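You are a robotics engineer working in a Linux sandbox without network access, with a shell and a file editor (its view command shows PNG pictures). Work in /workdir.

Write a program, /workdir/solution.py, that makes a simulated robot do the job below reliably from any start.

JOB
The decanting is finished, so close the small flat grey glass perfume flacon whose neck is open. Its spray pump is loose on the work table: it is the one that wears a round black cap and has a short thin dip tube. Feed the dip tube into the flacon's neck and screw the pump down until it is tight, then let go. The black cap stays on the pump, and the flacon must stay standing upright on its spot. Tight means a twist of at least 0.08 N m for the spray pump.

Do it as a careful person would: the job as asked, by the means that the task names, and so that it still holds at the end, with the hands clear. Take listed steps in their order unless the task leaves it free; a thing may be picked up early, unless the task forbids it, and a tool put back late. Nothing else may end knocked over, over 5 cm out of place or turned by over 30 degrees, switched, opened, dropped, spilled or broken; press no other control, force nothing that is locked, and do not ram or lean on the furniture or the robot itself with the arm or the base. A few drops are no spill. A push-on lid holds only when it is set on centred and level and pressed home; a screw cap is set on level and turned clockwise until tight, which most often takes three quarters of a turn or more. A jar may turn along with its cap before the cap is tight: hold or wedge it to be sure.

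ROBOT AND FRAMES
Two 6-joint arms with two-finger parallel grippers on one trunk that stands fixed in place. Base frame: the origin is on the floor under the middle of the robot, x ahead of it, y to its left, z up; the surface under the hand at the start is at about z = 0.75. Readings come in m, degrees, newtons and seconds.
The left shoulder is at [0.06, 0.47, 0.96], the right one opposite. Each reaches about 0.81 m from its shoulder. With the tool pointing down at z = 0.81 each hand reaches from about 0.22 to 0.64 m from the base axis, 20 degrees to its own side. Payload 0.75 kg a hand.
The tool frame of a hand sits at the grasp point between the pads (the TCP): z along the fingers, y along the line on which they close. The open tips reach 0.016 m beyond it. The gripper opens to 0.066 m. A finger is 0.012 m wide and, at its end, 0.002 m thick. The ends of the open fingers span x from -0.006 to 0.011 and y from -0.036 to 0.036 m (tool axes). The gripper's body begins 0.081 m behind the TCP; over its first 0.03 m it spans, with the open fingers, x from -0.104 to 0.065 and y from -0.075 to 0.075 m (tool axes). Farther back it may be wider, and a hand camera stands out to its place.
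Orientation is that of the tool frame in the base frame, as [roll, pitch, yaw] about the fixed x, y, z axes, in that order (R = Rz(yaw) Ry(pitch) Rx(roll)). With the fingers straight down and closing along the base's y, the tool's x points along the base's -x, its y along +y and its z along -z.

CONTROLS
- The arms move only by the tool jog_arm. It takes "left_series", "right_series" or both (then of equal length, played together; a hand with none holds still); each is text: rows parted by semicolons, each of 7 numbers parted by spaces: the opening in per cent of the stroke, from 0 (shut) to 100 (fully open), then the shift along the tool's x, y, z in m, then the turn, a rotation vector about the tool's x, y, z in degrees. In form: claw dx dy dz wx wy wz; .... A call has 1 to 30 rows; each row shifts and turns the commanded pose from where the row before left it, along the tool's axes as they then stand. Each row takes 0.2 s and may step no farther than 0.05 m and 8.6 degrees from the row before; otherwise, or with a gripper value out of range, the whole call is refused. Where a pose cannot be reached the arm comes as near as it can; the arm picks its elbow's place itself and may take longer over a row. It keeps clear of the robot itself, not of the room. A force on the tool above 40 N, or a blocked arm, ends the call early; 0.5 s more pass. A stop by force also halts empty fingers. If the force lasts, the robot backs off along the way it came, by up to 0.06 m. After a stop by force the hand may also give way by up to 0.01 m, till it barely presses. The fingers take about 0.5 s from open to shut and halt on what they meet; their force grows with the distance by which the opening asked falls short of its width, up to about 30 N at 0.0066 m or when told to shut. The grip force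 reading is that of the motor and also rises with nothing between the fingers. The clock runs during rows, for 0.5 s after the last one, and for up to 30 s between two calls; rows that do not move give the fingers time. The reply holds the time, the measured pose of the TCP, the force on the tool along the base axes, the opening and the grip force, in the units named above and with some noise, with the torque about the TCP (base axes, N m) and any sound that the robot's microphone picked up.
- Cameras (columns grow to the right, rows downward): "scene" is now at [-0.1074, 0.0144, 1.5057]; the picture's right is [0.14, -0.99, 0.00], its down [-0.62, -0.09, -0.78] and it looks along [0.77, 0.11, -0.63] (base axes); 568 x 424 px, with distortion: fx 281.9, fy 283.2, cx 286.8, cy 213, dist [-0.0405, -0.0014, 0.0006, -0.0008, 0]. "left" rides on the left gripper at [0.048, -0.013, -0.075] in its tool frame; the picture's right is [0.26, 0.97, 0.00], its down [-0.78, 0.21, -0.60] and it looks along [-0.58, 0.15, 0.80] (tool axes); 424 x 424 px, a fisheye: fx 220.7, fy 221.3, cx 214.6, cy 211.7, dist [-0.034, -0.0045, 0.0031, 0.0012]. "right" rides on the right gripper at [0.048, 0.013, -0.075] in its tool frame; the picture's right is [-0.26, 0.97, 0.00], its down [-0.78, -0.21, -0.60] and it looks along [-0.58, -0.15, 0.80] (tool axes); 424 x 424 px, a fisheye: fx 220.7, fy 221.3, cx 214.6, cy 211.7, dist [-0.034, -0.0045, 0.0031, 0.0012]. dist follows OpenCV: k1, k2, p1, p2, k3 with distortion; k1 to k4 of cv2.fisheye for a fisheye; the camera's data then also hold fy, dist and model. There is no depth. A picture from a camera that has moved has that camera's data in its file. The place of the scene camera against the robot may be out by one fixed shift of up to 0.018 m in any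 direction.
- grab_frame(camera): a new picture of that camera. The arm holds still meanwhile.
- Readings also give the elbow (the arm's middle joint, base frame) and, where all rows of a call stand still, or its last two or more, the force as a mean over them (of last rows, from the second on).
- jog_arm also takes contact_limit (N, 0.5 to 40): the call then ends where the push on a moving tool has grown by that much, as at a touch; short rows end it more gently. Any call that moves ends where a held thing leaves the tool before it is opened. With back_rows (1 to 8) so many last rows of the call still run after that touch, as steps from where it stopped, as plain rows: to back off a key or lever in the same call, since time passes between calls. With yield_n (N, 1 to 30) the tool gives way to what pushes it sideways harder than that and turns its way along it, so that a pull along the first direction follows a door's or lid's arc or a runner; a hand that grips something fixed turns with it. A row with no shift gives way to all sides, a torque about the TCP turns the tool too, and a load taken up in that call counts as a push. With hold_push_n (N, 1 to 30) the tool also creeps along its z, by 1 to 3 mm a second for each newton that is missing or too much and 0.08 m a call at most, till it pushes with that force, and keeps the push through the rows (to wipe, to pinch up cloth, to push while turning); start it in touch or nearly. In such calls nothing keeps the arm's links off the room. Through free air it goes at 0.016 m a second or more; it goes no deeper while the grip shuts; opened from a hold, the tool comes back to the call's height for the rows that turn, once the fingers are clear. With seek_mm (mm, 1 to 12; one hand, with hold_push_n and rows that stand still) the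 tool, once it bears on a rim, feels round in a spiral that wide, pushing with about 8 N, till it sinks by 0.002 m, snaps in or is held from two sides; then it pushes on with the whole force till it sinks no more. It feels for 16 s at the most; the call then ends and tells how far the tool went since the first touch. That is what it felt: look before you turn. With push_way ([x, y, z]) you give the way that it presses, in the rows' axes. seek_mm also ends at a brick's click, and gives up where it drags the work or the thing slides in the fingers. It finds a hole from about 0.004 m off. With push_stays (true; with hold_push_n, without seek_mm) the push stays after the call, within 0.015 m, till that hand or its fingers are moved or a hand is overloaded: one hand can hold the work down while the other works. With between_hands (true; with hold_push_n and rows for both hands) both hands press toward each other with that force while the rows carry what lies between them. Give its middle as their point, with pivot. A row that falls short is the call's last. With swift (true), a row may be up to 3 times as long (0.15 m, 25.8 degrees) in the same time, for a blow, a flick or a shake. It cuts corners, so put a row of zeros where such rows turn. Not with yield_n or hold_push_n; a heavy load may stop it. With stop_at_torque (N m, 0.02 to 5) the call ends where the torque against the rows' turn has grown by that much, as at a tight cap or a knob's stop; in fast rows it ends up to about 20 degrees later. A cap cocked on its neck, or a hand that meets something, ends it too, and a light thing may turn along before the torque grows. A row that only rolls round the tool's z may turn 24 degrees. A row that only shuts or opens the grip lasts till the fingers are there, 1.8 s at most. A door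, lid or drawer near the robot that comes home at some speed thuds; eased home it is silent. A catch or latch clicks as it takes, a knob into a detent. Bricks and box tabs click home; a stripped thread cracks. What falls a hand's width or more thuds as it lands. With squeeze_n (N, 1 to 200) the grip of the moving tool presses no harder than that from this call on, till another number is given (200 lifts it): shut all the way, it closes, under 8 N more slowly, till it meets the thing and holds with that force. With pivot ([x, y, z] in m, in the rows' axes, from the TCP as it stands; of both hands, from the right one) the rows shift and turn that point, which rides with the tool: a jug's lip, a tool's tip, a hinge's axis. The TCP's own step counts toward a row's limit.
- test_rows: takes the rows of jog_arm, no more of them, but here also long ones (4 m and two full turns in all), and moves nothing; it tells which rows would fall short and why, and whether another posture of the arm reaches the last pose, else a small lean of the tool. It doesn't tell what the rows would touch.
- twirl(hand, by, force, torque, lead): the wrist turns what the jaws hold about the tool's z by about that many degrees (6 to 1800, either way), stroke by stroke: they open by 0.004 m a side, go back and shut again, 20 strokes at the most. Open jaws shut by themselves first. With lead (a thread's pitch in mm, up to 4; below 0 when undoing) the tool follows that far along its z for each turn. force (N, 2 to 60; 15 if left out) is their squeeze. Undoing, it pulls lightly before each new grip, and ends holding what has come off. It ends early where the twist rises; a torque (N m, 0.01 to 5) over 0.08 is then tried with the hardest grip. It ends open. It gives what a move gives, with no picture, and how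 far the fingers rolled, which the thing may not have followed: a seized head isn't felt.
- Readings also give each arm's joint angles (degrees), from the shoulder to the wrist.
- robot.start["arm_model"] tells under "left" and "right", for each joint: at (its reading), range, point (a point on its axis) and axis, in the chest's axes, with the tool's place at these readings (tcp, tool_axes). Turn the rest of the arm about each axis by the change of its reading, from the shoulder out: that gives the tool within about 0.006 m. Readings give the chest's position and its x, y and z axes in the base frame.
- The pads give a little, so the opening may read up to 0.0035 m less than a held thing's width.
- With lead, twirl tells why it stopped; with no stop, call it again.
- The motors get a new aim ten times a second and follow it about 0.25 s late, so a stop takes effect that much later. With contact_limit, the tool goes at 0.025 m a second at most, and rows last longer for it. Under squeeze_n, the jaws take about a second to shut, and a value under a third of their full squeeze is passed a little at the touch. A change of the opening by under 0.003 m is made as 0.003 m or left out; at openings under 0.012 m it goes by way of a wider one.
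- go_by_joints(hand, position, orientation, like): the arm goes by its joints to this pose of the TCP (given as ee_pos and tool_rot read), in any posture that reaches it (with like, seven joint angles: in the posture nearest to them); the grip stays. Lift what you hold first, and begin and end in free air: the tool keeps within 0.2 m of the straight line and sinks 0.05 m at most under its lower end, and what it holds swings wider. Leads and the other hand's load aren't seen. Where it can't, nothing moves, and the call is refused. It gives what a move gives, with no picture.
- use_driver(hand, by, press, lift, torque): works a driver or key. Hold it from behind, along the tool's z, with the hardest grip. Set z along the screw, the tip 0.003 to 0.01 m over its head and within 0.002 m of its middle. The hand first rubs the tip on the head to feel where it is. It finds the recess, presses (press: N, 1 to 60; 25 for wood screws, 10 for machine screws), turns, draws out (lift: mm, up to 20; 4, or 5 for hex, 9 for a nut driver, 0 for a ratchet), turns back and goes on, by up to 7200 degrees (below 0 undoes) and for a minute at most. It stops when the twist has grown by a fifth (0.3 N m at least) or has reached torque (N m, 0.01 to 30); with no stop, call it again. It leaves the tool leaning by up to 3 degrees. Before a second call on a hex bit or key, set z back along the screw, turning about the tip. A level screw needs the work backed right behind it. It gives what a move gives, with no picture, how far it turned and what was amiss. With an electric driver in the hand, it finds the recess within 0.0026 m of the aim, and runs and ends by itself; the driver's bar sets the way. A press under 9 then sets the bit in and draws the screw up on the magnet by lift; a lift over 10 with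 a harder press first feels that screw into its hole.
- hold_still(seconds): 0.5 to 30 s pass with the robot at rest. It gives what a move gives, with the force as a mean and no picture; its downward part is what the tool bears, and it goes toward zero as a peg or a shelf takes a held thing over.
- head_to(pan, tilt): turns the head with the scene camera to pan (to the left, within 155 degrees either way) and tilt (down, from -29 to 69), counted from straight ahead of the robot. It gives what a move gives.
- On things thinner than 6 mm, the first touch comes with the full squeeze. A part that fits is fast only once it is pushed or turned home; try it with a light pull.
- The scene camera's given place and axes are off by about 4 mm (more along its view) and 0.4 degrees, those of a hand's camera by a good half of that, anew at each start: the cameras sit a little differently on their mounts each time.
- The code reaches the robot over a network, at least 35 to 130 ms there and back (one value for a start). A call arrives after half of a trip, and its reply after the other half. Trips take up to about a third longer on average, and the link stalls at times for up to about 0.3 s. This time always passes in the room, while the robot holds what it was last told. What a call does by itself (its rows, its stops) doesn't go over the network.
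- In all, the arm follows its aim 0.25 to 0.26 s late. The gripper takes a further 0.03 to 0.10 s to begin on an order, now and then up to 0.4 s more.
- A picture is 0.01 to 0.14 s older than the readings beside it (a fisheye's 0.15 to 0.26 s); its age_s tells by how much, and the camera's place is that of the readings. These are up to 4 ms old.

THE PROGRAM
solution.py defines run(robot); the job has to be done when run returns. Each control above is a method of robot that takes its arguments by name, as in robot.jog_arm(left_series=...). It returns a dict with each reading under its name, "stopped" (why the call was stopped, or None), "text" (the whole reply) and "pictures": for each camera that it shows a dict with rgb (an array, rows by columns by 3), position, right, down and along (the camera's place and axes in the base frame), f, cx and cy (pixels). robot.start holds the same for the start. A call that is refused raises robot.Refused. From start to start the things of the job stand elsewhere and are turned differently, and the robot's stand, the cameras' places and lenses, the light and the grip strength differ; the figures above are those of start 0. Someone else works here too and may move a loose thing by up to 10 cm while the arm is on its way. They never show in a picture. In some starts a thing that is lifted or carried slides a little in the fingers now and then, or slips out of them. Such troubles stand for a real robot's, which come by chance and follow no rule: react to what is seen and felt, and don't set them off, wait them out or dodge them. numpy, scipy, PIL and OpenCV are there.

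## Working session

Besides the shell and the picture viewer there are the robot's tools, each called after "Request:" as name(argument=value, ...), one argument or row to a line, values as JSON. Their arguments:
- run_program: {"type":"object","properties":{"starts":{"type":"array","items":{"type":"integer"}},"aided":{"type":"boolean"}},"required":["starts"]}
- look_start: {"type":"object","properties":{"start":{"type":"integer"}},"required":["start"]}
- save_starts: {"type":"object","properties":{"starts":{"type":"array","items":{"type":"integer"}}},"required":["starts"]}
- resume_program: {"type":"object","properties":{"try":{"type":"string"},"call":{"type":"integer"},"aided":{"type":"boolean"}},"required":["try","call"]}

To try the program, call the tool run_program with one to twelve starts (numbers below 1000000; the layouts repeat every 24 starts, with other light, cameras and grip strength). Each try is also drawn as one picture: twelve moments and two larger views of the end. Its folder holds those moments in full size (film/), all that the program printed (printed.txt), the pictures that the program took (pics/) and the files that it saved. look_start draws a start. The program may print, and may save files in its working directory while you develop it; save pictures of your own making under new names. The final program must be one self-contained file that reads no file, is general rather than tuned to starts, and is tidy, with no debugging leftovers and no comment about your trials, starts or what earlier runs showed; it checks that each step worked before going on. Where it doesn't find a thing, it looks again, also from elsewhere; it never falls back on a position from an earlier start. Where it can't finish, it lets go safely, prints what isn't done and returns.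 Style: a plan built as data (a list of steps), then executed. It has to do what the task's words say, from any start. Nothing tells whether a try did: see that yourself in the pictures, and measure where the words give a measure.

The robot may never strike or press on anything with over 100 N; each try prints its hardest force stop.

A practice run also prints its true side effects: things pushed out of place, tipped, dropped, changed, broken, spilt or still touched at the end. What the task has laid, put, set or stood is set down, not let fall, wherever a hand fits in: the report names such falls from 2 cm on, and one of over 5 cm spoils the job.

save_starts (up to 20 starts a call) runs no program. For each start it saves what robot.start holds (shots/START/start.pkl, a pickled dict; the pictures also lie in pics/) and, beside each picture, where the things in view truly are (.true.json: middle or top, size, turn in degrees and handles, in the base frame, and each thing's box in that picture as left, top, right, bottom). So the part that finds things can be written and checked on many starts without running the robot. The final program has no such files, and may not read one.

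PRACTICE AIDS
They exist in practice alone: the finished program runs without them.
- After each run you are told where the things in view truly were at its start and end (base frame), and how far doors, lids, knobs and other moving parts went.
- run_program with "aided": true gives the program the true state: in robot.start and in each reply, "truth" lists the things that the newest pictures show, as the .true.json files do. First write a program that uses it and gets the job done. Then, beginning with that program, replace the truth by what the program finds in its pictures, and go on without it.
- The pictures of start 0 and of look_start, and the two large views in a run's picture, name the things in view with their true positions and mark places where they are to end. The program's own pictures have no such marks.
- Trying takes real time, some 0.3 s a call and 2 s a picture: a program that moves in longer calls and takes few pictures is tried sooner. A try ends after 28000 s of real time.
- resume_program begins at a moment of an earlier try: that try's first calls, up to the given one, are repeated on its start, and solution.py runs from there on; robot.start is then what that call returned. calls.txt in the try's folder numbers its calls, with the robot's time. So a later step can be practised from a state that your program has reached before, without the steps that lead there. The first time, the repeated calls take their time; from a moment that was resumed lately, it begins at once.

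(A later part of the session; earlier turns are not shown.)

```bash
cd /workdir && for s in 243 99 75 246 51; do echo "== $s"; grep -n "setback" runs/076_start$s/debug.txt | cut -c1-150; done; grep -vE "^== call|^raise|^look at" runs/076_start51/debug.txt | sed -n 1,110p | cut -c1-160
```

```text
== 243
47:setback: the hand does not come to rest over the pump
92:setback: the hand does not come to rest over the pump
== 99
== 75
47:setback: the hand does not come to rest over the pump
75:setback: something holds the right arm back
== 246
== 51
48:setback: the left arm was stopped: stopped in row 6 (left hand): the held thing left the tool; the commanded pose is now the measured one
87:setback: something holds the right arm back
110:setback: the pump is not where it was seen
154:setback: something holds the right arm back
207:setback: the pump is no longer under the hand
234:setback: the pump is not where it was seen
257:setback: the pump is not where it was seen
280:setback: the pump is not where it was seen
307:setback: the pump is not where it was seen
330:setback: the pump is not where it was seen
353:setback: the pump is not where it was seen
385:setback: something holds the right arm back
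423:setback: something holds the right arm back
468:setback: the hand does not come to rest over the pump
  mounting [ 2.1 -0.1 -6.6]
  mounting [ 0.6  0.4 -0.9]
find the flacon
  [4 t=7] scene F[439  66 776] y-93 t0
      search flacon 0.59/0.23 [440.6  69.8 802. ] az 107
  [6 t=10] left C[481  58 760] y-164 t90 F[439  66 776] y-93 t0 P[474  82 760] y-164 t90
      search flacon 0.53/0.06 [432.5  72.7 802. ] az 90
      search flacon 0.59/0.00 [440.8  69.7 802. ] az 106
find the pump
      search pump 0.57/0.39 [471.9  45.9 761. ] az -178
      search pump 1.02/0.21 [472.3  67.4 761. ] az 108
    plan_feed_grip [(inf, 'left', [35, 180]), (inf, 'right', [35, 180])]
take the pump to move it
    plan_carry [(17.4, 'left', [-20, 0, 16]), (38.1, 'right', [40, 180, -16])]
  [9 t=20] left C[481  58 760] y-164 t90 F[439  66 776] y-93 t0 P[474  82 760] y-164 t90
      search pump 0.91/0.08 [478.4  58.8 761. ] az 109
      pump 1.01 moved [0.8 0.1 3.2] err [-1.8  1.   4.2] ax [-0.32  0.95  0.  ] 
      search flacon 0.19/0.11 [431.5  66.5 802. ] az 89
    plan_carry [(12.0, 'left', [-30, 0, 16]), (16.1, 'right', [35, 180, -16])]
  [11 t=23] left C[481  58 760] y-164 t90 F[439  66 776] y-93 t0 P[474  82 760] y-164 t90
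      search pump 0.99/0.02 [479.   57.3 761. ] az 108
      pump 1.00 moved [1.1 0.5 3.2] err [-0.9 -0.2  4.2] ax [-0.3   0.95  0.  ] 
      search flacon 0.12/0.02 [578.6  30.9 802. ] az 91
    plan_carry [(13.3, 'left', [-30, 0, 16]), (14.0, 'right', [35, 180, -16])]
    move left to [496.2  71.7 833.2] miss [0.1 1.1 0.1] F [-19.  12.   4.] call 12
  [13 t=25] left C[481  58 760] y-164 t90 F[439  66 776] y-93 t0 P[474  82 760] y-164 t90
      pump 1.00 moved [1.3 0.9 3.1] err [-0.7  0.1  4.1] ax [-0.3   0.95  0.  ] 
    move left to [488.3  69.4 803.2] miss [-0.2 -0.9 -0.4] F [ 5. -2.  5.] call 14
  [15 t=26] left C[481  58 760] y-164 t90 F[439  66 776] y-93 t0 P[474  82 760] y-164 t90
      pump 1.01 moved [3.  1.4 2.7] err [1.3 1.1 3.7] ax [-0.31  0.95  0.  ] 
    move left to [485.8  69.1 787.2] miss [-0.4  0.1 -0.2] F [-16.  11.   3.] call 19
  [20 t=31] left C[481  58 760] y-164 t90 F[438  67 776] y-92 t1 P[474  82 760] y-164 t90
      pump 1.23 moved [0.3 0.9 3. ] err [0.7 1.5 4. ] ax [-0.29  0.96  0.  ] 
    lower True by 13.7 [482.6  68.2 773.3] [15. -5. 10.] call 34
    relax [482.6  68.2 773.3] [15. -5. 10.] -> [482.5  68.  773.4] [-3.  0. -0.] strain [ 0.4 -0.   0.8 -0.2  0.3 -0.4] call 35
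  [36 t=46] left C[481  58 760] y-164 t90 F[429  67 776] y-82 t0 P[474  82 760] y-164 t90
      pump 1.31 moved [4.7 1.4 3.3] err [4.2 2.4 4.3] ax [-0.32  0.95  0.  ] 
    shut ('left', 0.0203, 21.3, array([0.4822, 0.0682, 0.7733]), array([ 4.2, -3.6, -0.6]))
  [38] stop stopped in row 6 (left hand): the held thing left the tool; the commanded pose is now the measured one None
  [38] TEXT stopped in row 6 (left hand): the held thing left the tool; the commanded pose is now the measured one
setback: the left arm was stopped: stopped in row 6 (left hand): the held thing left the tool; the commanded pose is now the measured one
    relax [501.6  76.5 843.2] [1. 1. 1.] -> [501.5  76.5 843.3] [12. -7. -2.] strain [-0.   0.  -0.4  0.2  0.5  1.1] call 39
find the flacon
  [45 t=60] scene F[429  67 776] y-82 t0
      search flacon 0.64/0.19 [426.9  72.1 802. ] az 97
  [47 t=65] right C[462  49 760] y16 t90 F[429  67 776] y-82 t0 P[455  73 760] y16 t90
      search flacon 0.66/0.01 [429.9  78.  802. ] az 95
      search flacon 0.64/0.00 [426.9  72.1 802. ] az 97
find the pump
      search pump 0.70/0.38 [444.5  32.9 761. ] az 98
      search pump 0.97/0.48 [464.   57.1 761. ] az 105
    plan_feed_grip [(inf, 'left', [35, 180]), (inf, 'right', [35, 180])]
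take the pump to move it
    plan_carry [(29.4, 'left', [-30, 0, 24]), (29.7, 'right', [40, 180, -24])]
  [50 t=77] left C[462  49 760] y16 t90 F[429  67 776] y-82 t0 P[455  73 760] y16 t90
      search pump 0.87/0.23 [456.4  46.7 761. ] az 107
      pump 1.17 moved [3.3 1.5 6.2] err [-2.2 -0.8  7.2] ax [-0.29  0.96  0.  ] 
      search flacon 0.30/0.12 [435.3  68.  802. ] az 111
    plan_carry [(15.6, 'left', [5, 0, -16]), (8.0, 'right', [20, 0, -16])]
  [53 t=87] right C[462  49 760] y16 t90 F[429  67 776] y-82 t0 P[455  73 760] y16 t90
      search pump 1.07/0.20 [463.7  58.9 761. ] az 105
      pump 1.07 moved [-0.8 -2.1  2.8] err [1.  7.8 3.8] ax [-0.26  0.97  0.  ] 
      search flacon 0.64/0.07 [430.8  81.4 802. ] az 99
    plan_carry [(40.6, 'left', [-30, 0, 24]), (24.8, 'right', [40, 180, -24])]
  [56 t=95] right C[462  49 760] y16 t90 F[429  67 776] y-82 t0 P[455  73 760] y16 t90
      search pump 0.85/0.56 [464.8  50.5 761. ] az 104
      pump 0.99 moved [-1.9 -1.2  5.9] err [0.9 0.2 6.9] ax [-0.23  0.97  0.  ] 
      search flacon 0.54/0.02 [433.5  73.4 802. ] az 96
    plan_carry [(44.4, 'left', [-30, 0, 24]), (28.0, 'right', [40, 180, -24])]
    move right to [436.2  29.6 834.4] miss [-0.4 -0.2 -0.1] F [5. 5. 4.] call 58
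  [59 t=99] right C[462  49 760] y16 t90 F[429  67 776] y-82 t0 P[455  73 760] y16 t90
      pump 1.03 moved [-1.4 -1.6  5.2] err [ 1.4 -0.2  6.2] ax [-0.24  0.97  0.  ] 
setback: something holds the right arm back
find the flacon
  [69 t=113] scene F[435  74 776] y-80 t0
      search flacon 0.54/0.19 [433.9  75.1 802. ] az 104
  [72 t=119] left C[462  49 760] y14 t90 F[435  74 776] y-80 t0 P[456  74 760] y14 t90
      search flacon 0.41/0.21 [429.2  76.8 802. ] az 101
      search flacon 0.54/0.00 [433.8  75.1 802. ] az 104
find the pump
      search pump 0.73/0.47 [457.3  40.3 761. ] az 106
      search pump 0.91/0.37 [456.4  54.7 761. ] az 106
    plan_feed_grip [(inf, 'left', [35, 180]), (inf, 'right', [35, 180])]
take the pump to move it
    plan_carry [(55.9, 'left', [10, 180, -24]), (27.7, 'right', [40, 180, -24])]
  [76 t=131] right C[462  49 760] y14 t90 F[435  74 776] y-80 t0 P[456  74 760] y14 t90
      search pump 0.41/0.28 [459.3  48.6 761. ] az 95
      search pump 0.41/0.28 [459.3  48.6 761. ] az 95
setback: the pump is not where it was seen
find the flacon
  [81 t=140] scene F[435  74 776] y-80 t0
      search flacon 0.57/0.26 [432.9  75.7 802. ] az 102
  [83 t=144] left C[462  49 760] y14 t90 F[435  74 776] y-80 t0
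      search flacon 0.33/0.05 [428.   80.8 802. ] az 107
  [85 t=148] left C[462  49 760] y14 t90 F[435  74 776] y-80 t0 P[456  74 760] y14 t90
      search flacon 0.30/0.10 [690.8 444.4 802. ] az 74
  [87 t=153] left C[462  49 760] y14 t90 F[435  74 776] y-80 t0
      search flacon 0.34/0.21 [ 569.9 -211.   802. ] az 89
  [89 t=155] left C[462  49 760] y14 t90 F[435  74 776] y-80 t0
      search flacon 0.36/0.27 [432.7 100.8 802. ] az 103
      search flacon 0.57/0.00 [432.9  75.8 802. ] az 102
find the pump
      search pump 0.81/0.40 [455.8  40.2 761. ] az 104
      search pump 0.36/0.20 [442.   37.2 761. ] az 104
      search pump 0.19/0.15 [407.5 374.7 761. ] az -85
      search pump 0.25/0.22 [545.1  12.6 761. ] az -92
      search pump 0.23/0.20 [286.3 270.8 761. ] az 93
  [91 t=162] left C[462  49 760] y14 t90 F[435  74 776] y-80 t0 P[456  74 760] y14 t90
      search pump 0.77/0.50 [454.6  56.4 761. ] az 106
    plan_feed_grip [(inf, 'left', [35, 180]), (inf, 'right', [35, 180])]
```

```bash
cd /workdir; cat build.sh; wc -l src/*.py; cat src/e_job.py
```

```text
#!/bin/bash
cd /workdir; cat src/*.py > solution.py
for f in "$@"; do cat dev/$f.py >> solution.py; done
python -c "import ast;ast.parse(open('solution.py').read())" && wc -l solution.py
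  103 src/a_geometry.py
  433 src/b_vision.py
  280 src/c_arm.py
  262 src/d_planning.py
  644 src/e_job.py
   62 src/h_plan.py
 1784 total


# ---------------------------------------------------------------- the job

WORK_CENTRE, WORK_HALF = np.array([0.42, 0.0, TABLE]), (0.23, 0.32)
COMB = list(product((0.34, 0.49), (0.0, 0.17, -0.17)))
MIDWAY = np.array([0.33, 0.0, TABLE])   # both arms reach here
AROUND = np.arange(0, 360, 10)
FEED_GRIP = (FEED_SLANT, 180)
STAND_OFF = 0.05                        # from this far back the feeding hand sees the whole flacon
SCREW_OPENING = 0.046
DRIFT = 0.007                           # a flacon dragged farther than this is slid back
THREAD = 400                            # degrees that take the pump past the end of its thread
PUSH, FIRM_PUSH = 9, 17                 # N; they keep the flacon from turning, yet do not prise the cap off the pump
PULL = -3                               # this takes the flacon's weight off the table
FACING = 12                             # degrees by which the flacon may end turned
PROOF_TWIST, PROOF = 98, 10             # degrees of a quick twist, and how many of them the flacon must follow
LAST_TWIST = 117

# The cap sits on the pump by friction: the faster it slips round, the more twist it passes on, up to a limit.
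Speed = namedtuple("Speed", "step pace")
SLOW, BRISK, QUICK = Speed(14, 0.6), Speed(9, 3.0), Speed(14, 3.0)

# What has become of the pump.
LOST, AWKWARD, CARRIED, HANDY = "still loose", "lying awkwardly", "being moved", "lying within reach"
HELD, SUNK, ON_NECK = "in the hand", "held on the neck", "loose on the neck"
THREADED, SLIPPING, HOME = "on the thread", "not turning with its cap", "screwed home but not tight"
ASKEW, TIGHT, DONE = "tight on a flacon that has turned", "tight but unchecked", "done"

Grip = namedtuple("Grip", "cost arm angles")


class Job:
    def __init__(self, robot):
        self.link = Link(robot)
        self.arms = [Arm(self.link, side) for side in ("left", "right")]
        self.views = [View(robot.start["pictures"]["scene"])]
        self.table = Table(self.views[0])
        self.surveys = 0
        self.eyes = []                  # the places from which a hand has looked at the table
        self.state = LOST
        self.pump = None                # where it lies
        self.arm = None                 # the arm that works it
        self.blind = []                 # the tool's axes wherever a hovering hand could not make out the pump
        self.feeds = []                 # the azimuths from which feeding has been tried
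        self.feeds_in_grip = 0          # and how often since the pump was last picked up
        self.watched = None             # the flacon and the held pump as the other hand's camera sees them
        self.stroke = None
        self.push = PUSH
        self.turned = 0.0               # degrees by which the pump has been screwed down
        self.spun = 0.0                 # and by which the flacon has turned along

    def other(self, arm):
        return self.arms[arm is self.arms[0]]

    @property
    def mouth(self):
        return np.r_[self.table.flacon.place[:2], TABLE + FLACON_HEIGHT]

    @property
    def cap(self):
        """The cap on the neck, where the last picture put it."""
        place, axes, score = self.table.flacon
        return Sight(place + SEATED * axes[:, 2], axes, score)

    @property
    def yaw(self):
        return azimuth(self.table.flacon.axes[:, 0])

    # ---- moving about

    def travel(self, arm, place, axes):
        goal = arm.linkage.joints(place, axes)
        if arm.linkage.slack(goal) < -9:
            raise Setback(f"the {arm.side} arm cannot reach there")
        arm.follow(route(self.table, arm, self.other(arm), goal), pace=0.7 if arm.load else 1.0)

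    def park(self, arm):
        toward = 25 * arm.linkage.sign
        place = arm.linkage.shoulder + 0.25 * heading(toward) + 0.07 * UP
        if length(place - arm.place) > 0.03:
            self.travel(arm, place, leaning(toward, 0))

    def park_both(self):
        for arm in sorted(self.arms, key=lambda arm: -arm.place[2]):
            self.park(arm)

    def backdrop_cost(self, target, sights):
        """How poorly a thing would stand out from what lies behind it along these lines of sight."""
        behind = target + sights * ((target[2] - TABLE) / np.maximum(-sights[..., 2:], 0.01))
        return dazzle(sights) + np.minimum(shortfall(self.table.room(behind), 0.03, 0.025), 3)

    def look_at(self, target, distance, slope):
        """A picture of a target, taken by an empty hand from a fresh place at about this distance and elevation."""
        options = []
        for arm in self.arms:
            places, axes, sights = viewpoints(arm, target)
            costs = (self.table.cost(arm, places, axes, FULL_OPENING) + self.backdrop_cost(target, sights)
                     + ((length(sights) - distance) / 0.03) ** 2 + ((elevation(sights) - slope) / 12) ** 2
                     + shortfall(places[:, 2], TABLE + 0.11, 0.005)
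                     + sum(shortfall(length(target - sights - eye), 0.12, 0.06) for eye in self.eyes[-4:])
                     + np.abs(arm.linkage.joints(places, axes) - arm.joints).max(1) / 100)
            best = np.argmin(costs)
            options.append((np.inf if arm.load else costs[best], arm, places[best], axes[best]))
        _, arm, place, axes = options[cheapest([option[0] for option in options], "look at the table")[0]]
        self.park(self.other(arm))
        arm.open(FULL_OPENING)
        self.travel(arm, place, axes)
        self.eyes.append(place + axes @ arm.camera)
        return arm.view()

    # ---- finding the things

    def find_flacon(self):
        self.park_both()
        self.link.call("head_to", pan=(0, 10, -10)[self.surveys % 3], tilt=52)
        self.surveys += 1
        self.views = [View(self.link.picture("scene"))]
        self.table.chart(self.views[0])
        self.table.flacon = self.locate(search_any_flacon if self.feeds else search_flacon, FLACON_SURE, "the flacon")
        self.table.align(self.views[0])

    def inspect_neck(self):
        """Once feeding has been tried, the pump may stand on the neck or have fallen off it."""
        if not (self.feeds and self.capped(self.look_at(self.mouth, 0.16, 55), 0.03)):
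            self.state = LOST
        elif self.state == LOST:
            self.state = ON_NECK

    def find_pump(self):
        if self.feeds and self.capped(self.views[-1], 0.01):
            self.state = ON_NECK
        else:
            self.pump = self.locate(search_pump, PUMP_SURE, "the pump")
            self.judge_lie()

    def locate(self, search, sure, name):
        """Follow the head camera's leads, and then comb the table, until a hand's picture shows the thing."""
        def best_in(view):
            below = np.r_[view.eye[:2], TABLE]
            return ranked(sight for sight in search(view, below, 1.2 * (view.eye[2] - TABLE))
                          if elevation(sight.place - view.eye) > 38 and self.table.room(sight.place) > -0.015)[0]

        leads = [lead.place for lead in search(self.views[0], WORK_CENTRE, WORK_HALF)[:3]
                 if lead.score > LEAD and self.table.room(lead.place) > -0.015]
        best = ranked(map(best_in, self.views[1:]))[0]
        for lead in leads + COMB:
            if best.score > sure:
                break
            self.views.append(self.look_at(np.r_[lead[:2], TABLE + 0.02], 0.2, 70))
            best = best_in(self.views[-1])
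        if best.score <= sure:
            raise Setback(f"{name} is not to be seen on the table")
        return best

    def sight_pump(self, view):
        """Find the lying pump in a close picture, near where it was or farther off."""
        for half in (0.05, 0.14):
            self.pump = ranked([search_pump(view, self.pump.place, half)[0], self.pump._replace(score=PUMP_SURE)])[0]
            if self.pump.score > PUMP_SURE:
                return self.follow_pump(view, 0.003)
        raise Setback("the pump is not where it was seen")

    def follow_pump(self, view, doubt, table=TABLE):
        pump = refine(pump_score, view, self.pump, doubt, 0, spin=3, depth=0.005)
        self.pump = view.at_height(pump, table + CAP_RADIUS)
        if self.pump.score < PUMP_SEEN:
            raise Setback("the pump is no longer under the hand")

    def sight_flacon(self, view):
        """The flacon in a close picture, near where it was."""
        sight = seek_open(view, Sight(self.mouth, about("z", self.yaw), 0))
        if sight.score < FLACON_SEEN:
            raise Setback("the flacon is not where it was seen")
        return sight

    def capped(self, view, reach, tilt=np.eye(3), lean=3):
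        """Whether a close picture shows the cap standing on the flacon; if so, the flacon's place is renewed."""
        flacon = seek_closed(view, self.table.flacon, reach, tilt, lean)
        self.table.flacon = flacon or self.table.flacon
        return bool(flacon)

    # ---- picking up and laying down

    def lying(self):
        """The lying pump's place and the azimuth of its tube."""
        return self.pump.place, azimuth(self.pump.axes[:, 2])

    def grip_cost(self, arm, cap, tube, slant, spin, roll=0.0):
        """How awkward grips are, and how poor the view of the pump is from over them."""
        places, axes = grip_pose(cap, tube, slant, spin, roll)
        sights = cap - places - HOVER * upward(axes) - axes @ arm.camera
        return (self.table.cost(arm, places, axes, SNUG_OPENING, HOVER) + (roll / 12) ** 2
                + dazzle(sights) + shortfall(elevation(sights), 62, 6)
                + sum(shortfall(length(length(axes - tried)), 0.9, 0.25) for tried in self.blind))

    def feed_costs(self, arm, towards):
        """How awkward it is to feed the tube with the fingers pointing to these azimuths."""
        near = feed_pose(self.mouth, towards, SEATED)
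        far = feed_pose(self.mouth - STAND_OFF * heading(towards), towards, TUBE_END + 0.025)
        costs = self.table.cost(arm, *near, 0, 0.07, flacon=False), self.table.cost(arm, *far, 0, flacon=False)
        return np.maximum(*costs) + self.backdrop_cost(self.mouth, heading(towards) - 0.6 * UP)

    def plan_feed_grip(self):
        """The ways to take the pump as it lies so that it can be stood upright over the neck."""
        return [Grip(self.grip_cost(arm, *self.lying(), *FEED_GRIP) + self.feed_costs(arm, AROUND).min(),
                     arm, FEED_GRIP) for arm in self.arms]

    def staging_spots(self):
        """Places and azimuths at which the pump would lie well for the feeding grip, with their costs."""
        x, y, tubes = choices(np.arange(0.27, 0.48, 0.03), np.arange(-0.24, 0.25, 0.03), range(0, 360, 15))
        spots = np.column_stack([x, y, np.full_like(x, TABLE + CAP_RADIUS)])
        costs = np.min([np.maximum(*(self.grip_cost(arm, spots, tubes + off, *FEED_GRIP) for off in (-10, 10)))
                        + self.feed_costs(arm, AROUND).min() for arm in self.arms], 0)
        costs = np.minimum(costs, 25 + 100 * length(spots - MIDWAY))
        for point in (spots, spots + TUBE_END * heading(tubes), spots - 0.1 * heading(tubes)):
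            costs += shortfall(self.table.from_flacon(point), 0.07, 0.02)
        costs += shortfall(self.table.room(spots), 0.07, 0.02) + length(spots - self.pump.place) / 0.3
        few = np.argsort(costs)[:600]
        return spots[few], tubes[few], costs[few]

    def plan_carry(self):
        """The ways to take the pump as it lies and lay it on a good staging spot."""
        spots, tubes, costs = self.staging_spots()
        grips = choices(range(-50, 41, 5), (0, 180), range(-24, 25, 8))
        plans = []
        for arm in self.arms:
            picks = self.grip_cost(arm, *self.lying(), *grips) + (grips[0] / 30) ** 2
            for k in np.argsort(picks)[:12]:
                onward = (costs + self.grip_cost(arm, spots, tubes, *grips[:2, k])).min()
                plans.append(Grip(picks[k] + onward, arm, tuple(grips[:, k])))
        return plans

    def hover_over_pump(self, planner):
        """Hover over the pump and plan anew by what the hand sees, until the plan holds; gives its arm and grip.

        The arms disagree a little on where things are, so the one that is there is favoured more and more."""
        plan = min(planner(), key=lambda plan: plan.cost)
        for favour in (3, 6, 12, 24, 48):
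            cost, arm, grip = plan
            cheapest([cost], "take the pump")
            self.park(self.other(arm))
            cap, tube = self.lying()
            place, axes = grip_pose(cap, tube, *grip)
            place = place + (TABLE + 0.018 + HOVER - place[2]) * upward(axes)
            roomy = self.table.gap(balls(arm, arm.linkage.joints(place, axes), FULL_OPENING)) > 0.02
            arm.open(FULL_OPENING if roomy else PICK_OPENING)
            self.travel(arm, place, axes)
            view = arm.view()
            self.blind.append(axes)
            self.sight_pump(view)
            self.blind.pop()
            flacon = search_flacon(view, self.pump.place, 0.12)[0]
            if flacon.score > FLACON_SURE:
                self.table.flacon = flacon
            plan = min(planner(), key=lambda plan: plan.cost - favour * (plan.arm is arm))
            near = length((self.pump.place - cap)[:2]) < 0.03 and abs(wrap(self.lying()[1] - tube)) < 20
            if near and self.grip_cost(arm, *self.lying(), *grip) < min(cost, plan.cost) + 3:
                return arm, grip
        raise Setback("the hand does not come to rest over the pump")

    def pick_up(self, planner, state):
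        """Go down round the cap until the fingertips touch the table, grip it and lift it."""
        self.arm, grip = self.hover_over_pump(planner)
        arm = self.arm
        tight = self.table.from_flacon(self.pump.place) < 0.045
        for height, within, doubt in ((0.06, 0.003, 0.004), (0.03, 0.002, 0.003), (0.014, 0.0015, 0.002)):
            place, axes = grip_pose(*self.lying(), *grip)
            arm.open(SNUG_OPENING if tight and height < 0.03 else PICK_OPENING)
            arm.move(place + height * upward(axes), axes, within)
            self.follow_pump(arm.view(), doubt)
        arm.lower(0.028, pose=grip_pose(*self.lying(), *grip), way=upward(axes))
        arm.relax()
        self.follow_pump(arm.view(), 0.002, arm.place[2] + lowest_tip(arm.axes))
        load = arm.in_tool(self.pump)
        arm.shut(30)
        if not arm.holds_cap():
            raise Setback("the fingers missed the cap")
        arm.load = Sight(load.place * [1, 0, 1], frame(load.axes[:, 2] * [1, 0, 1], np.array([0, 1.0, 0])), 0)
        self.state = state
        arm.move(arm.place + HOVER * upward(axes))
< truncated lines 294-355 >
..., AROUND):
            row += ((1 - np.abs(np.sin(np.radians(azimuth(sights[few]) - toward)))) / 0.15) ** 2
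            own = [balls(arm, arm.linkage.joints(*feed_pose(mouth - back * heading(toward), toward, height)), 0)
                   for back, height in ((0, SEATED), (0, 0.05), (0, 0.08), (STAND_OFF, 0.07))]
            gap = np.min([gap_between(cover, each) for each in own], 0)
            row += np.where(gap > 0.015, shortfall(gap, 0.04, 0.01), np.inf)
            row += shortfall(gap_between(lines, own[1]), 0.005, 0.005)
            row += sum(shortfall(abs(wrap(toward - tried)), 30, 10) for tried in self.feeds)
        i, k = cheapest(costs, "feed the tube and watch it")
        self.feeds.append(AROUND[i])
        return AROUND[i], places[few[k]], axes[few[k]]

    def come_over_neck(self):
        """Hold the pump upright over the flacon, with the other hand's camera looking on."""
        arm, watcher = self.arm, self.other(self.arm)
        self.feeds_in_grip += 1
        toward, *watching = self.plan_feed()
        axes = feed_pose(self.mouth, toward, 0)[1]
        axes = righting(axes @ arm.load.axes[:, 2]) @ axes
        self.park(watcher)
        watcher.open(FULL_OPENING)
        over = (TUBE_END + 0.018) * UP - axes @ arm.load.place
        back = over + 0.007 * UP - STAND_OFF * heading(toward)
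        self.travel(arm, self.mouth + back, axes)
        self.travel(watcher, *watching)
        watched, flacon = (self.sight_flacon(hand.view()) for hand in (watcher, arm))
        if length((flacon.place - self.mouth)[:2]) > 0.025:
            self.table.flacon = flacon
            arm.move(self.mouth + back, axes)
            flacon = self.sight_flacon(arm.view())
        arm.move(flacon.place + over, axes, 0.002)
        flacon = refine(body_score, view := arm.view(), flacon, 0.004, 1.5, spin=2, depth=0.002)
        self.table.flacon = refine(open_score, view, flacon, 0.0015, 1, spin=1, depth=0.002)
        pump = self.see_load(view)
        self.watched = watched, arm.in_tool(pump._replace(place=pump.place + watched.place - self.table.flacon.place))

    def sight_mouth(self, shown):
        """The way from the cap to the mouth and the tube's direction, by the pictures of both hands.

        Each camera tells well how the neck lies to the side of the tube, and poorly how far behind it."""
        arm, view, score = self.arm, self.arm.view(), open_score if shown else body_score
        self.table.flacon = refine(score, view, self.table.flacon, 0.0015, 0.4, spin=0.5, depth=0.0005)
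        sightings = [(view.eye, self.see_load(view, shown), self.table.flacon)]
        view, (flacon, load) = self.other(arm).view(), self.watched
        flacon, pump, whole = track(score, view, flacon, 0.0001), arm.in_base(load), shown == TUBE_END
        if whole:
            pump = seek(pump_score, view, pump, 0.015, offsets(13, 6) @ np.eye(3)[:2])
        pump = refine(partial(pump_score, shown=shown), view, pump, 0.002, 2 if whole else 0.5, depth=0.002 * whole)
        sightings.append((view.eye, pump, flacon))
        self.watched = flacon, arm.in_tool(pump)
        if whole and (min(flacon.score, self.table.flacon.score) < 0.75 * FLACON_SEEN or pump.score < 0.9 * TUBE_SEEN):
            raise Setback("the neck or the tube is out of sight")
        axes = arm.in_base(arm.load).axes
        ways, ups = [], [(np.eye(3) / 5 ** 2, UP @ axes)]
        for eye, pump, flacon in sightings:
            basis = pump.axes.T @ frame(pump.place + shown * pump.axes[:, 2] - eye, pump.axes[:, 2])
            ways.append((basis / np.square([0.0003, 0.0015, 0.008]) @ basis.T, (flacon.place - pump.place) @ pump.axes))
            ups.append((np.outer(basis[:, 0], basis[:, 0]) / 1.5 ** 2, flacon.axes[:, 2] @ pump.axes))
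        way, up = (np.linalg.solve(sum(w for w, _ in pairs), sum(w @ v for w, v in pairs)) for pairs in (ways, ups))
        axes = righting(-axes @ unit(up)) @ axes
        return axes @ way, axes[:, 2]

    def aim_tube(self):
        """Stand the pump upright with the tip of its tube just over the mouth."""
        arm = self.arm
        for attempt in range(7):
            way, tube = self.sight_mouth(TUBE_END)
            miss, lean = length((way - TUBE_END * tube)[:2]), np.degrees(length(tube[:2]))
            if miss < 0.003 and lean < 2 + attempt / 2 and -way[2] < TUBE_END + 0.012:
                return
            axes, tube = (righting(tube) @ arm.axes, -UP) if lean > 2 else (arm.axes, tube)
            over = way + (0.007 + min(miss, 0.008) / 3) * UP - TUBE_END * tube
            arm.move(arm.in_base(arm.load).place + over - axes @ arm.load.place, axes, 0.001)
        raise Setback("the tube's tip does not settle over the mouth")

    def enter(self, end, shown, clearance, depth, tries):
        """Lower the part of the pump that ends at `end` this deep into the mouth; gives the tool's height at the rim.

        Each time that it lands on the rim, the odds of where the mouth truly is are revised."""
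        arm, hole = self.arm, Hole(clearance)
        for attempt in range(tries):
            if attempt % 5 == 0:
                way, tube = self.sight_mouth(shown)
                rim, axes = arm.place + way - end * tube, arm.axes
                if length((rim - arm.place)[:2]) > 0.007:
                    raise Setback("the tube is not in line with the neck")
            if not arm.lower(arm.place[2] - rim[2] + depth, pose=(rim + hole.likeliest(), axes)):
                return rim[2]
            hole.missed(arm.place - rim)
            arm.move(np.r_[arm.place[:2], max(rim[2], arm.place[2]) + 0.006], axes)
        raise Setback("the pump does not go down into the neck")

    def feed_tube(self):
        self.enter(TUBE_END, TUBE_END, 0.0025, 0.014, 6)

    def sink_housing(self):
        """Bring the pump down onto the thread; from then on the flacon would come along if it were lifted."""
        for _ in range(2):
            rim = self.enter(HOUSING_END, 0.033, 0.001, 0.007, 25)
            self.state = SUNK
            self.arm.lower(0.016)
            if -self.sight_mouth(0)[0][2] < HOUSING_END - 0.004:
                return self.seat_collar(rim - HOUSING_END + SEATED + 0.002)
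            self.state = HELD
            self.arm.move(self.arm.place + 0.006 * UP)
        raise Setback("the neck does not take the pump")

    def seat_collar(self, seated):
        """While the tool stays over this height, the collar may stand on the rim: feel round until it drops over it."""
        arm, hole = self.arm, Hole(0.001)
        rim, axes = arm.place, arm.axes
        for _ in range(6):
            if arm.place[2] < max(seated, rim[2] - 0.003):
                return
            hole.missed(arm.place - rim)
            arm.move(np.r_[arm.place[:2], rim[2] + 0.004], axes)
            arm.lower(0.014, pose=(rim + hole.likeliest(), axes))

    def leave_pump(self):
        arm = self.arm
        arm.relax()
        self.table.flacon = self.table.flacon._replace(place=self.mouth)
        self.state = ON_NECK
        arm.open(2 * CAP_RADIUS + 0.004)
        arm.open(0.044)
        arm.move(arm.place + 0.06 * UP - 0.02 * arm.axes[:, 2])

    # ---- screwing the pump down

    def plan_stroke(self):
        """The long, upright clockwise stroke round the cap that suits best."""
        plans = []
        for arm, lean, spin in product(self.arms, range(0, 41, 4), (0, 180)):
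            firsts = leaning(np.arange(0, 360, 5), lean, spin)
            axes = arm.tilt @ firsts
            places = screw_place(self.mouth + SEATED * UP, axes)
            costs = self.table.cost(arm, places, axes, SCREW_OPENING, 0.01, flacon=False)
            joints = arm.linkage.joints(places, axes)
            costs[np.abs(joints - np.roll(joints, 1, 0)).max(1) > 20] = np.inf
            for span in (150, 120, 90, 70):
                along = np.array([np.roll(costs, k) for k in range(span // 5 + 1)])
                worst = 4 * along.max(0) + np.abs(np.roll(joints[:, 5], span // 10)) / 500
                plans.append((worst.min() + lean / 8 + (150 - span) / 40, Stroke(arm, firsts[np.argmin(worst)], span)))
        return plans[cheapest([plan[0] for plan in plans], "turn the cap")[0]][1]

    def sight_cap(self, reach, lean=3):
        view = self.arm.view()
        if not self.capped(view, reach, self.arm.tilt, lean):
            raise Setback("the cap is not to be seen on the flacon")
        return view

    def approach_cap(self):
        """Bring the open fingers down round the cap, as they stand at the end of a stroke."""
        self.stroke = self.plan_stroke()
        arm = self.arm = self.stroke.arm
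        self.park(self.other(arm))
        arm.open(FULL_OPENING)
        axes = self.stroke.axes(1.0)
        self.travel(arm, screw_place(self.mouth + SEATED * UP, axes) - 0.07 * axes[:, 2], axes)
        for reach, back in ((0.03, 0.03), (0.008, 0.005)):
            self.sight_cap(reach)
            arm.move(screw_place(self.cap.place, axes) - back * axes[:, 2], axes, 0.002)
        self.learn_stroke()

    def learn_stroke(self):
        """Go back along the stroke with open fingers and see, at three places, how the hand must stand."""
        arm, stroke = self.arm, self.stroke
        arm.open(FULL_OPENING)
        for share in (1.0, 0.5, 0.0):
            axes = stroke.axes(share)
            arm.move(screw_place(stroke.caps.get(share, self.cap.place), axes) + 0.003 * UP, axes, 0.002, pace=1.0)
            stroke.learn(share, self.sight_cap(0.012).eye, self.cap)
        arm.open(SCREW_OPENING)

    def come_round(self):
        """Bring the open fingers to the beginning of the stroke and see where the cap is now."""
        place, axes = self.stroke.pose(0.0)
        self.arm.move(place + 0.002 * UP, axes, pace=1.0)
        self.sight_cap(0.012, lean=0.7)
        self.stroke.renew(self.cap.place)

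    def grip_cap(self, share):
        """Take hold of the cap, and slide the flacon back by it if the strokes have dragged it from its spot."""
        arm, stroke = self.arm, self.stroke
        arm.move(*stroke.pose(share), within=0.001)
        arm.relax()
        arm.shut(30)
        if not arm.holds_cap():
            raise Setback("the fingers missed the cap")
        if length(stroke.drift) > DRIFT:
            start = arm.place
            arm.move(start - stroke.drift, pace=0.3)
            stroke.shift((arm.place - start) * LEVEL)

    def release_cap(self):
        self.arm.relax()
        self.arm.open(SCREW_OPENING)
        self.arm.move(self.arm.place + 0.006 * UP)

    def twist(self, angle, push, speed=SLOW, way_back=None):
        """Grip the cap, bear down, turn it, let go and come back; gives the angle by which the flacon followed."""
        arm, yaw, span = self.arm, self.yaw, self.stroke.span
        angle = np.clip(angle, -span, span)
        share = max(-angle / span, 0)
        self.grip_cap(share)
        arm.bear_along([], push)
        arm.bear_along(self.stroke.path(share, angle, speed.step), push, speed.pace)
        if push < 0:
            arm.lower(0.03)
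        self.release_cap()
        (way_back or self.come_round)()
        followed = wrap(yaw - self.yaw - angle / 2, 180) + angle / 2
        self.spun = wrap(self.spun + followed)
        if self.link.popped:
            self.state = SLIPPING
            raise Setback("the cap has come loose on the pump")
        return followed

    def start_thread(self):
        """The first stroke also sets the pump level, so the stroke is learned anew on the way back."""
        self.twist(self.stroke.span, self.push, way_back=self.learn_stroke)
        self.state, self.turned = THREADED, 0.0

    def run_down(self):
        """Turn the pump to the end of its thread, bearing down harder if the flacon turns along."""
        for _ in range(12):
            if self.turned > THREAD:
                return
            angle = min(self.stroke.span, THREAD - self.turned + 30)
            followed = self.twist(angle, self.push)
            self.turned += angle - followed
            if followed > max(angle / 4, PROOF):
                self.push = min(self.push + 3, FIRM_PUSH)
        raise Setback("the pump does not run down its thread")

    def prove_home(self):
        """A quick twist carries the pressed-down flacon round on the table only once the pump is home."""
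        if not any(self.twist(PROOF_TWIST, FIRM_PUSH - ease, QUICK) > PROOF for ease in (0, 3, 6, 9)):
            self.state = SLIPPING
            raise Setback("the twist does not reach the flacon")
        self.state = HOME

    def tighten(self):
        """Give the pump all the twist that its cap can pass on, bearing down harder while the flacon gives way."""
        angle = min(LAST_TWIST, self.stroke.span)
        for more in (0, 2, 4):
            followed = self.twist(angle, FIRM_PUSH + more, BRISK)
            print(f"  under {FIRM_PUSH + more} N the flacon followed by {followed:.0f} of {angle} degrees")
            if followed < angle / 5:
                break
        self.state = ASKEW

    def face_as_before(self):
        """Turn the flacon back with its weight taken off the table, so that no twist reaches the thread."""
        for _ in range(4):
            if abs(self.spun) > FACING:
                self.twist(-self.spun, PULL)
        if length(self.stroke.drift) > DRIFT:
            self.grip_cap(0.0)
            self.release_cap()
        self.state = TIGHT

    def press_cap_home(self):
        """Press on the cap's top with shut fingers, which sets it level."""
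        arm, (place, axes) = self.arm, self.stroke.pose(0.0)
        over = place + (CAP_HALF + 0.008) * UP + (axes @ PAD - axes @ FINGERTIP) * LEVEL
        arm.move(over, axes, 0.002)
        arm.shut(30)
        if not arm.lower(0.016):
            raise Setback("the cap is not under the fingers")
        arm.bear_along([], FIRM_PUSH)
        arm.relax()
        arm.move(over, axes)
        arm.open(SCREW_OPENING)
        self.come_round()
        if self.link.popped:
            raise Setback("the cap does not snap home")
        self.state = ON_NECK

    def check_closed(self):
        if not self.capped(self.look_at(self.mouth, 0.16, 55), 0.03):
            raise Setback("the cap is not to be seen on the flacon")
        self.park_both()
        self.state = DONE

    # ---- after a setback

    def back_off(self):
        """Let go of a pump that stands on the neck, and raise both hands."""
        if self.state == SUNK:
            self.leave_pump()
        for arm in self.arms:
            if arm.load and not arm.holds_cap():
                arm.load, self.state = None, LOST
            if not arm.load and arm.opening < PICK_OPENING:
                arm.relax()
                arm.open(PICK_OPENING)
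            arm.rise(TABLE + 0.135)
        if self.state in (AWKWARD, HANDY):
            self.state = LOST
        if self.state == HELD and self.feeds_in_grip >= 2:
            self.state = CARRIED
```

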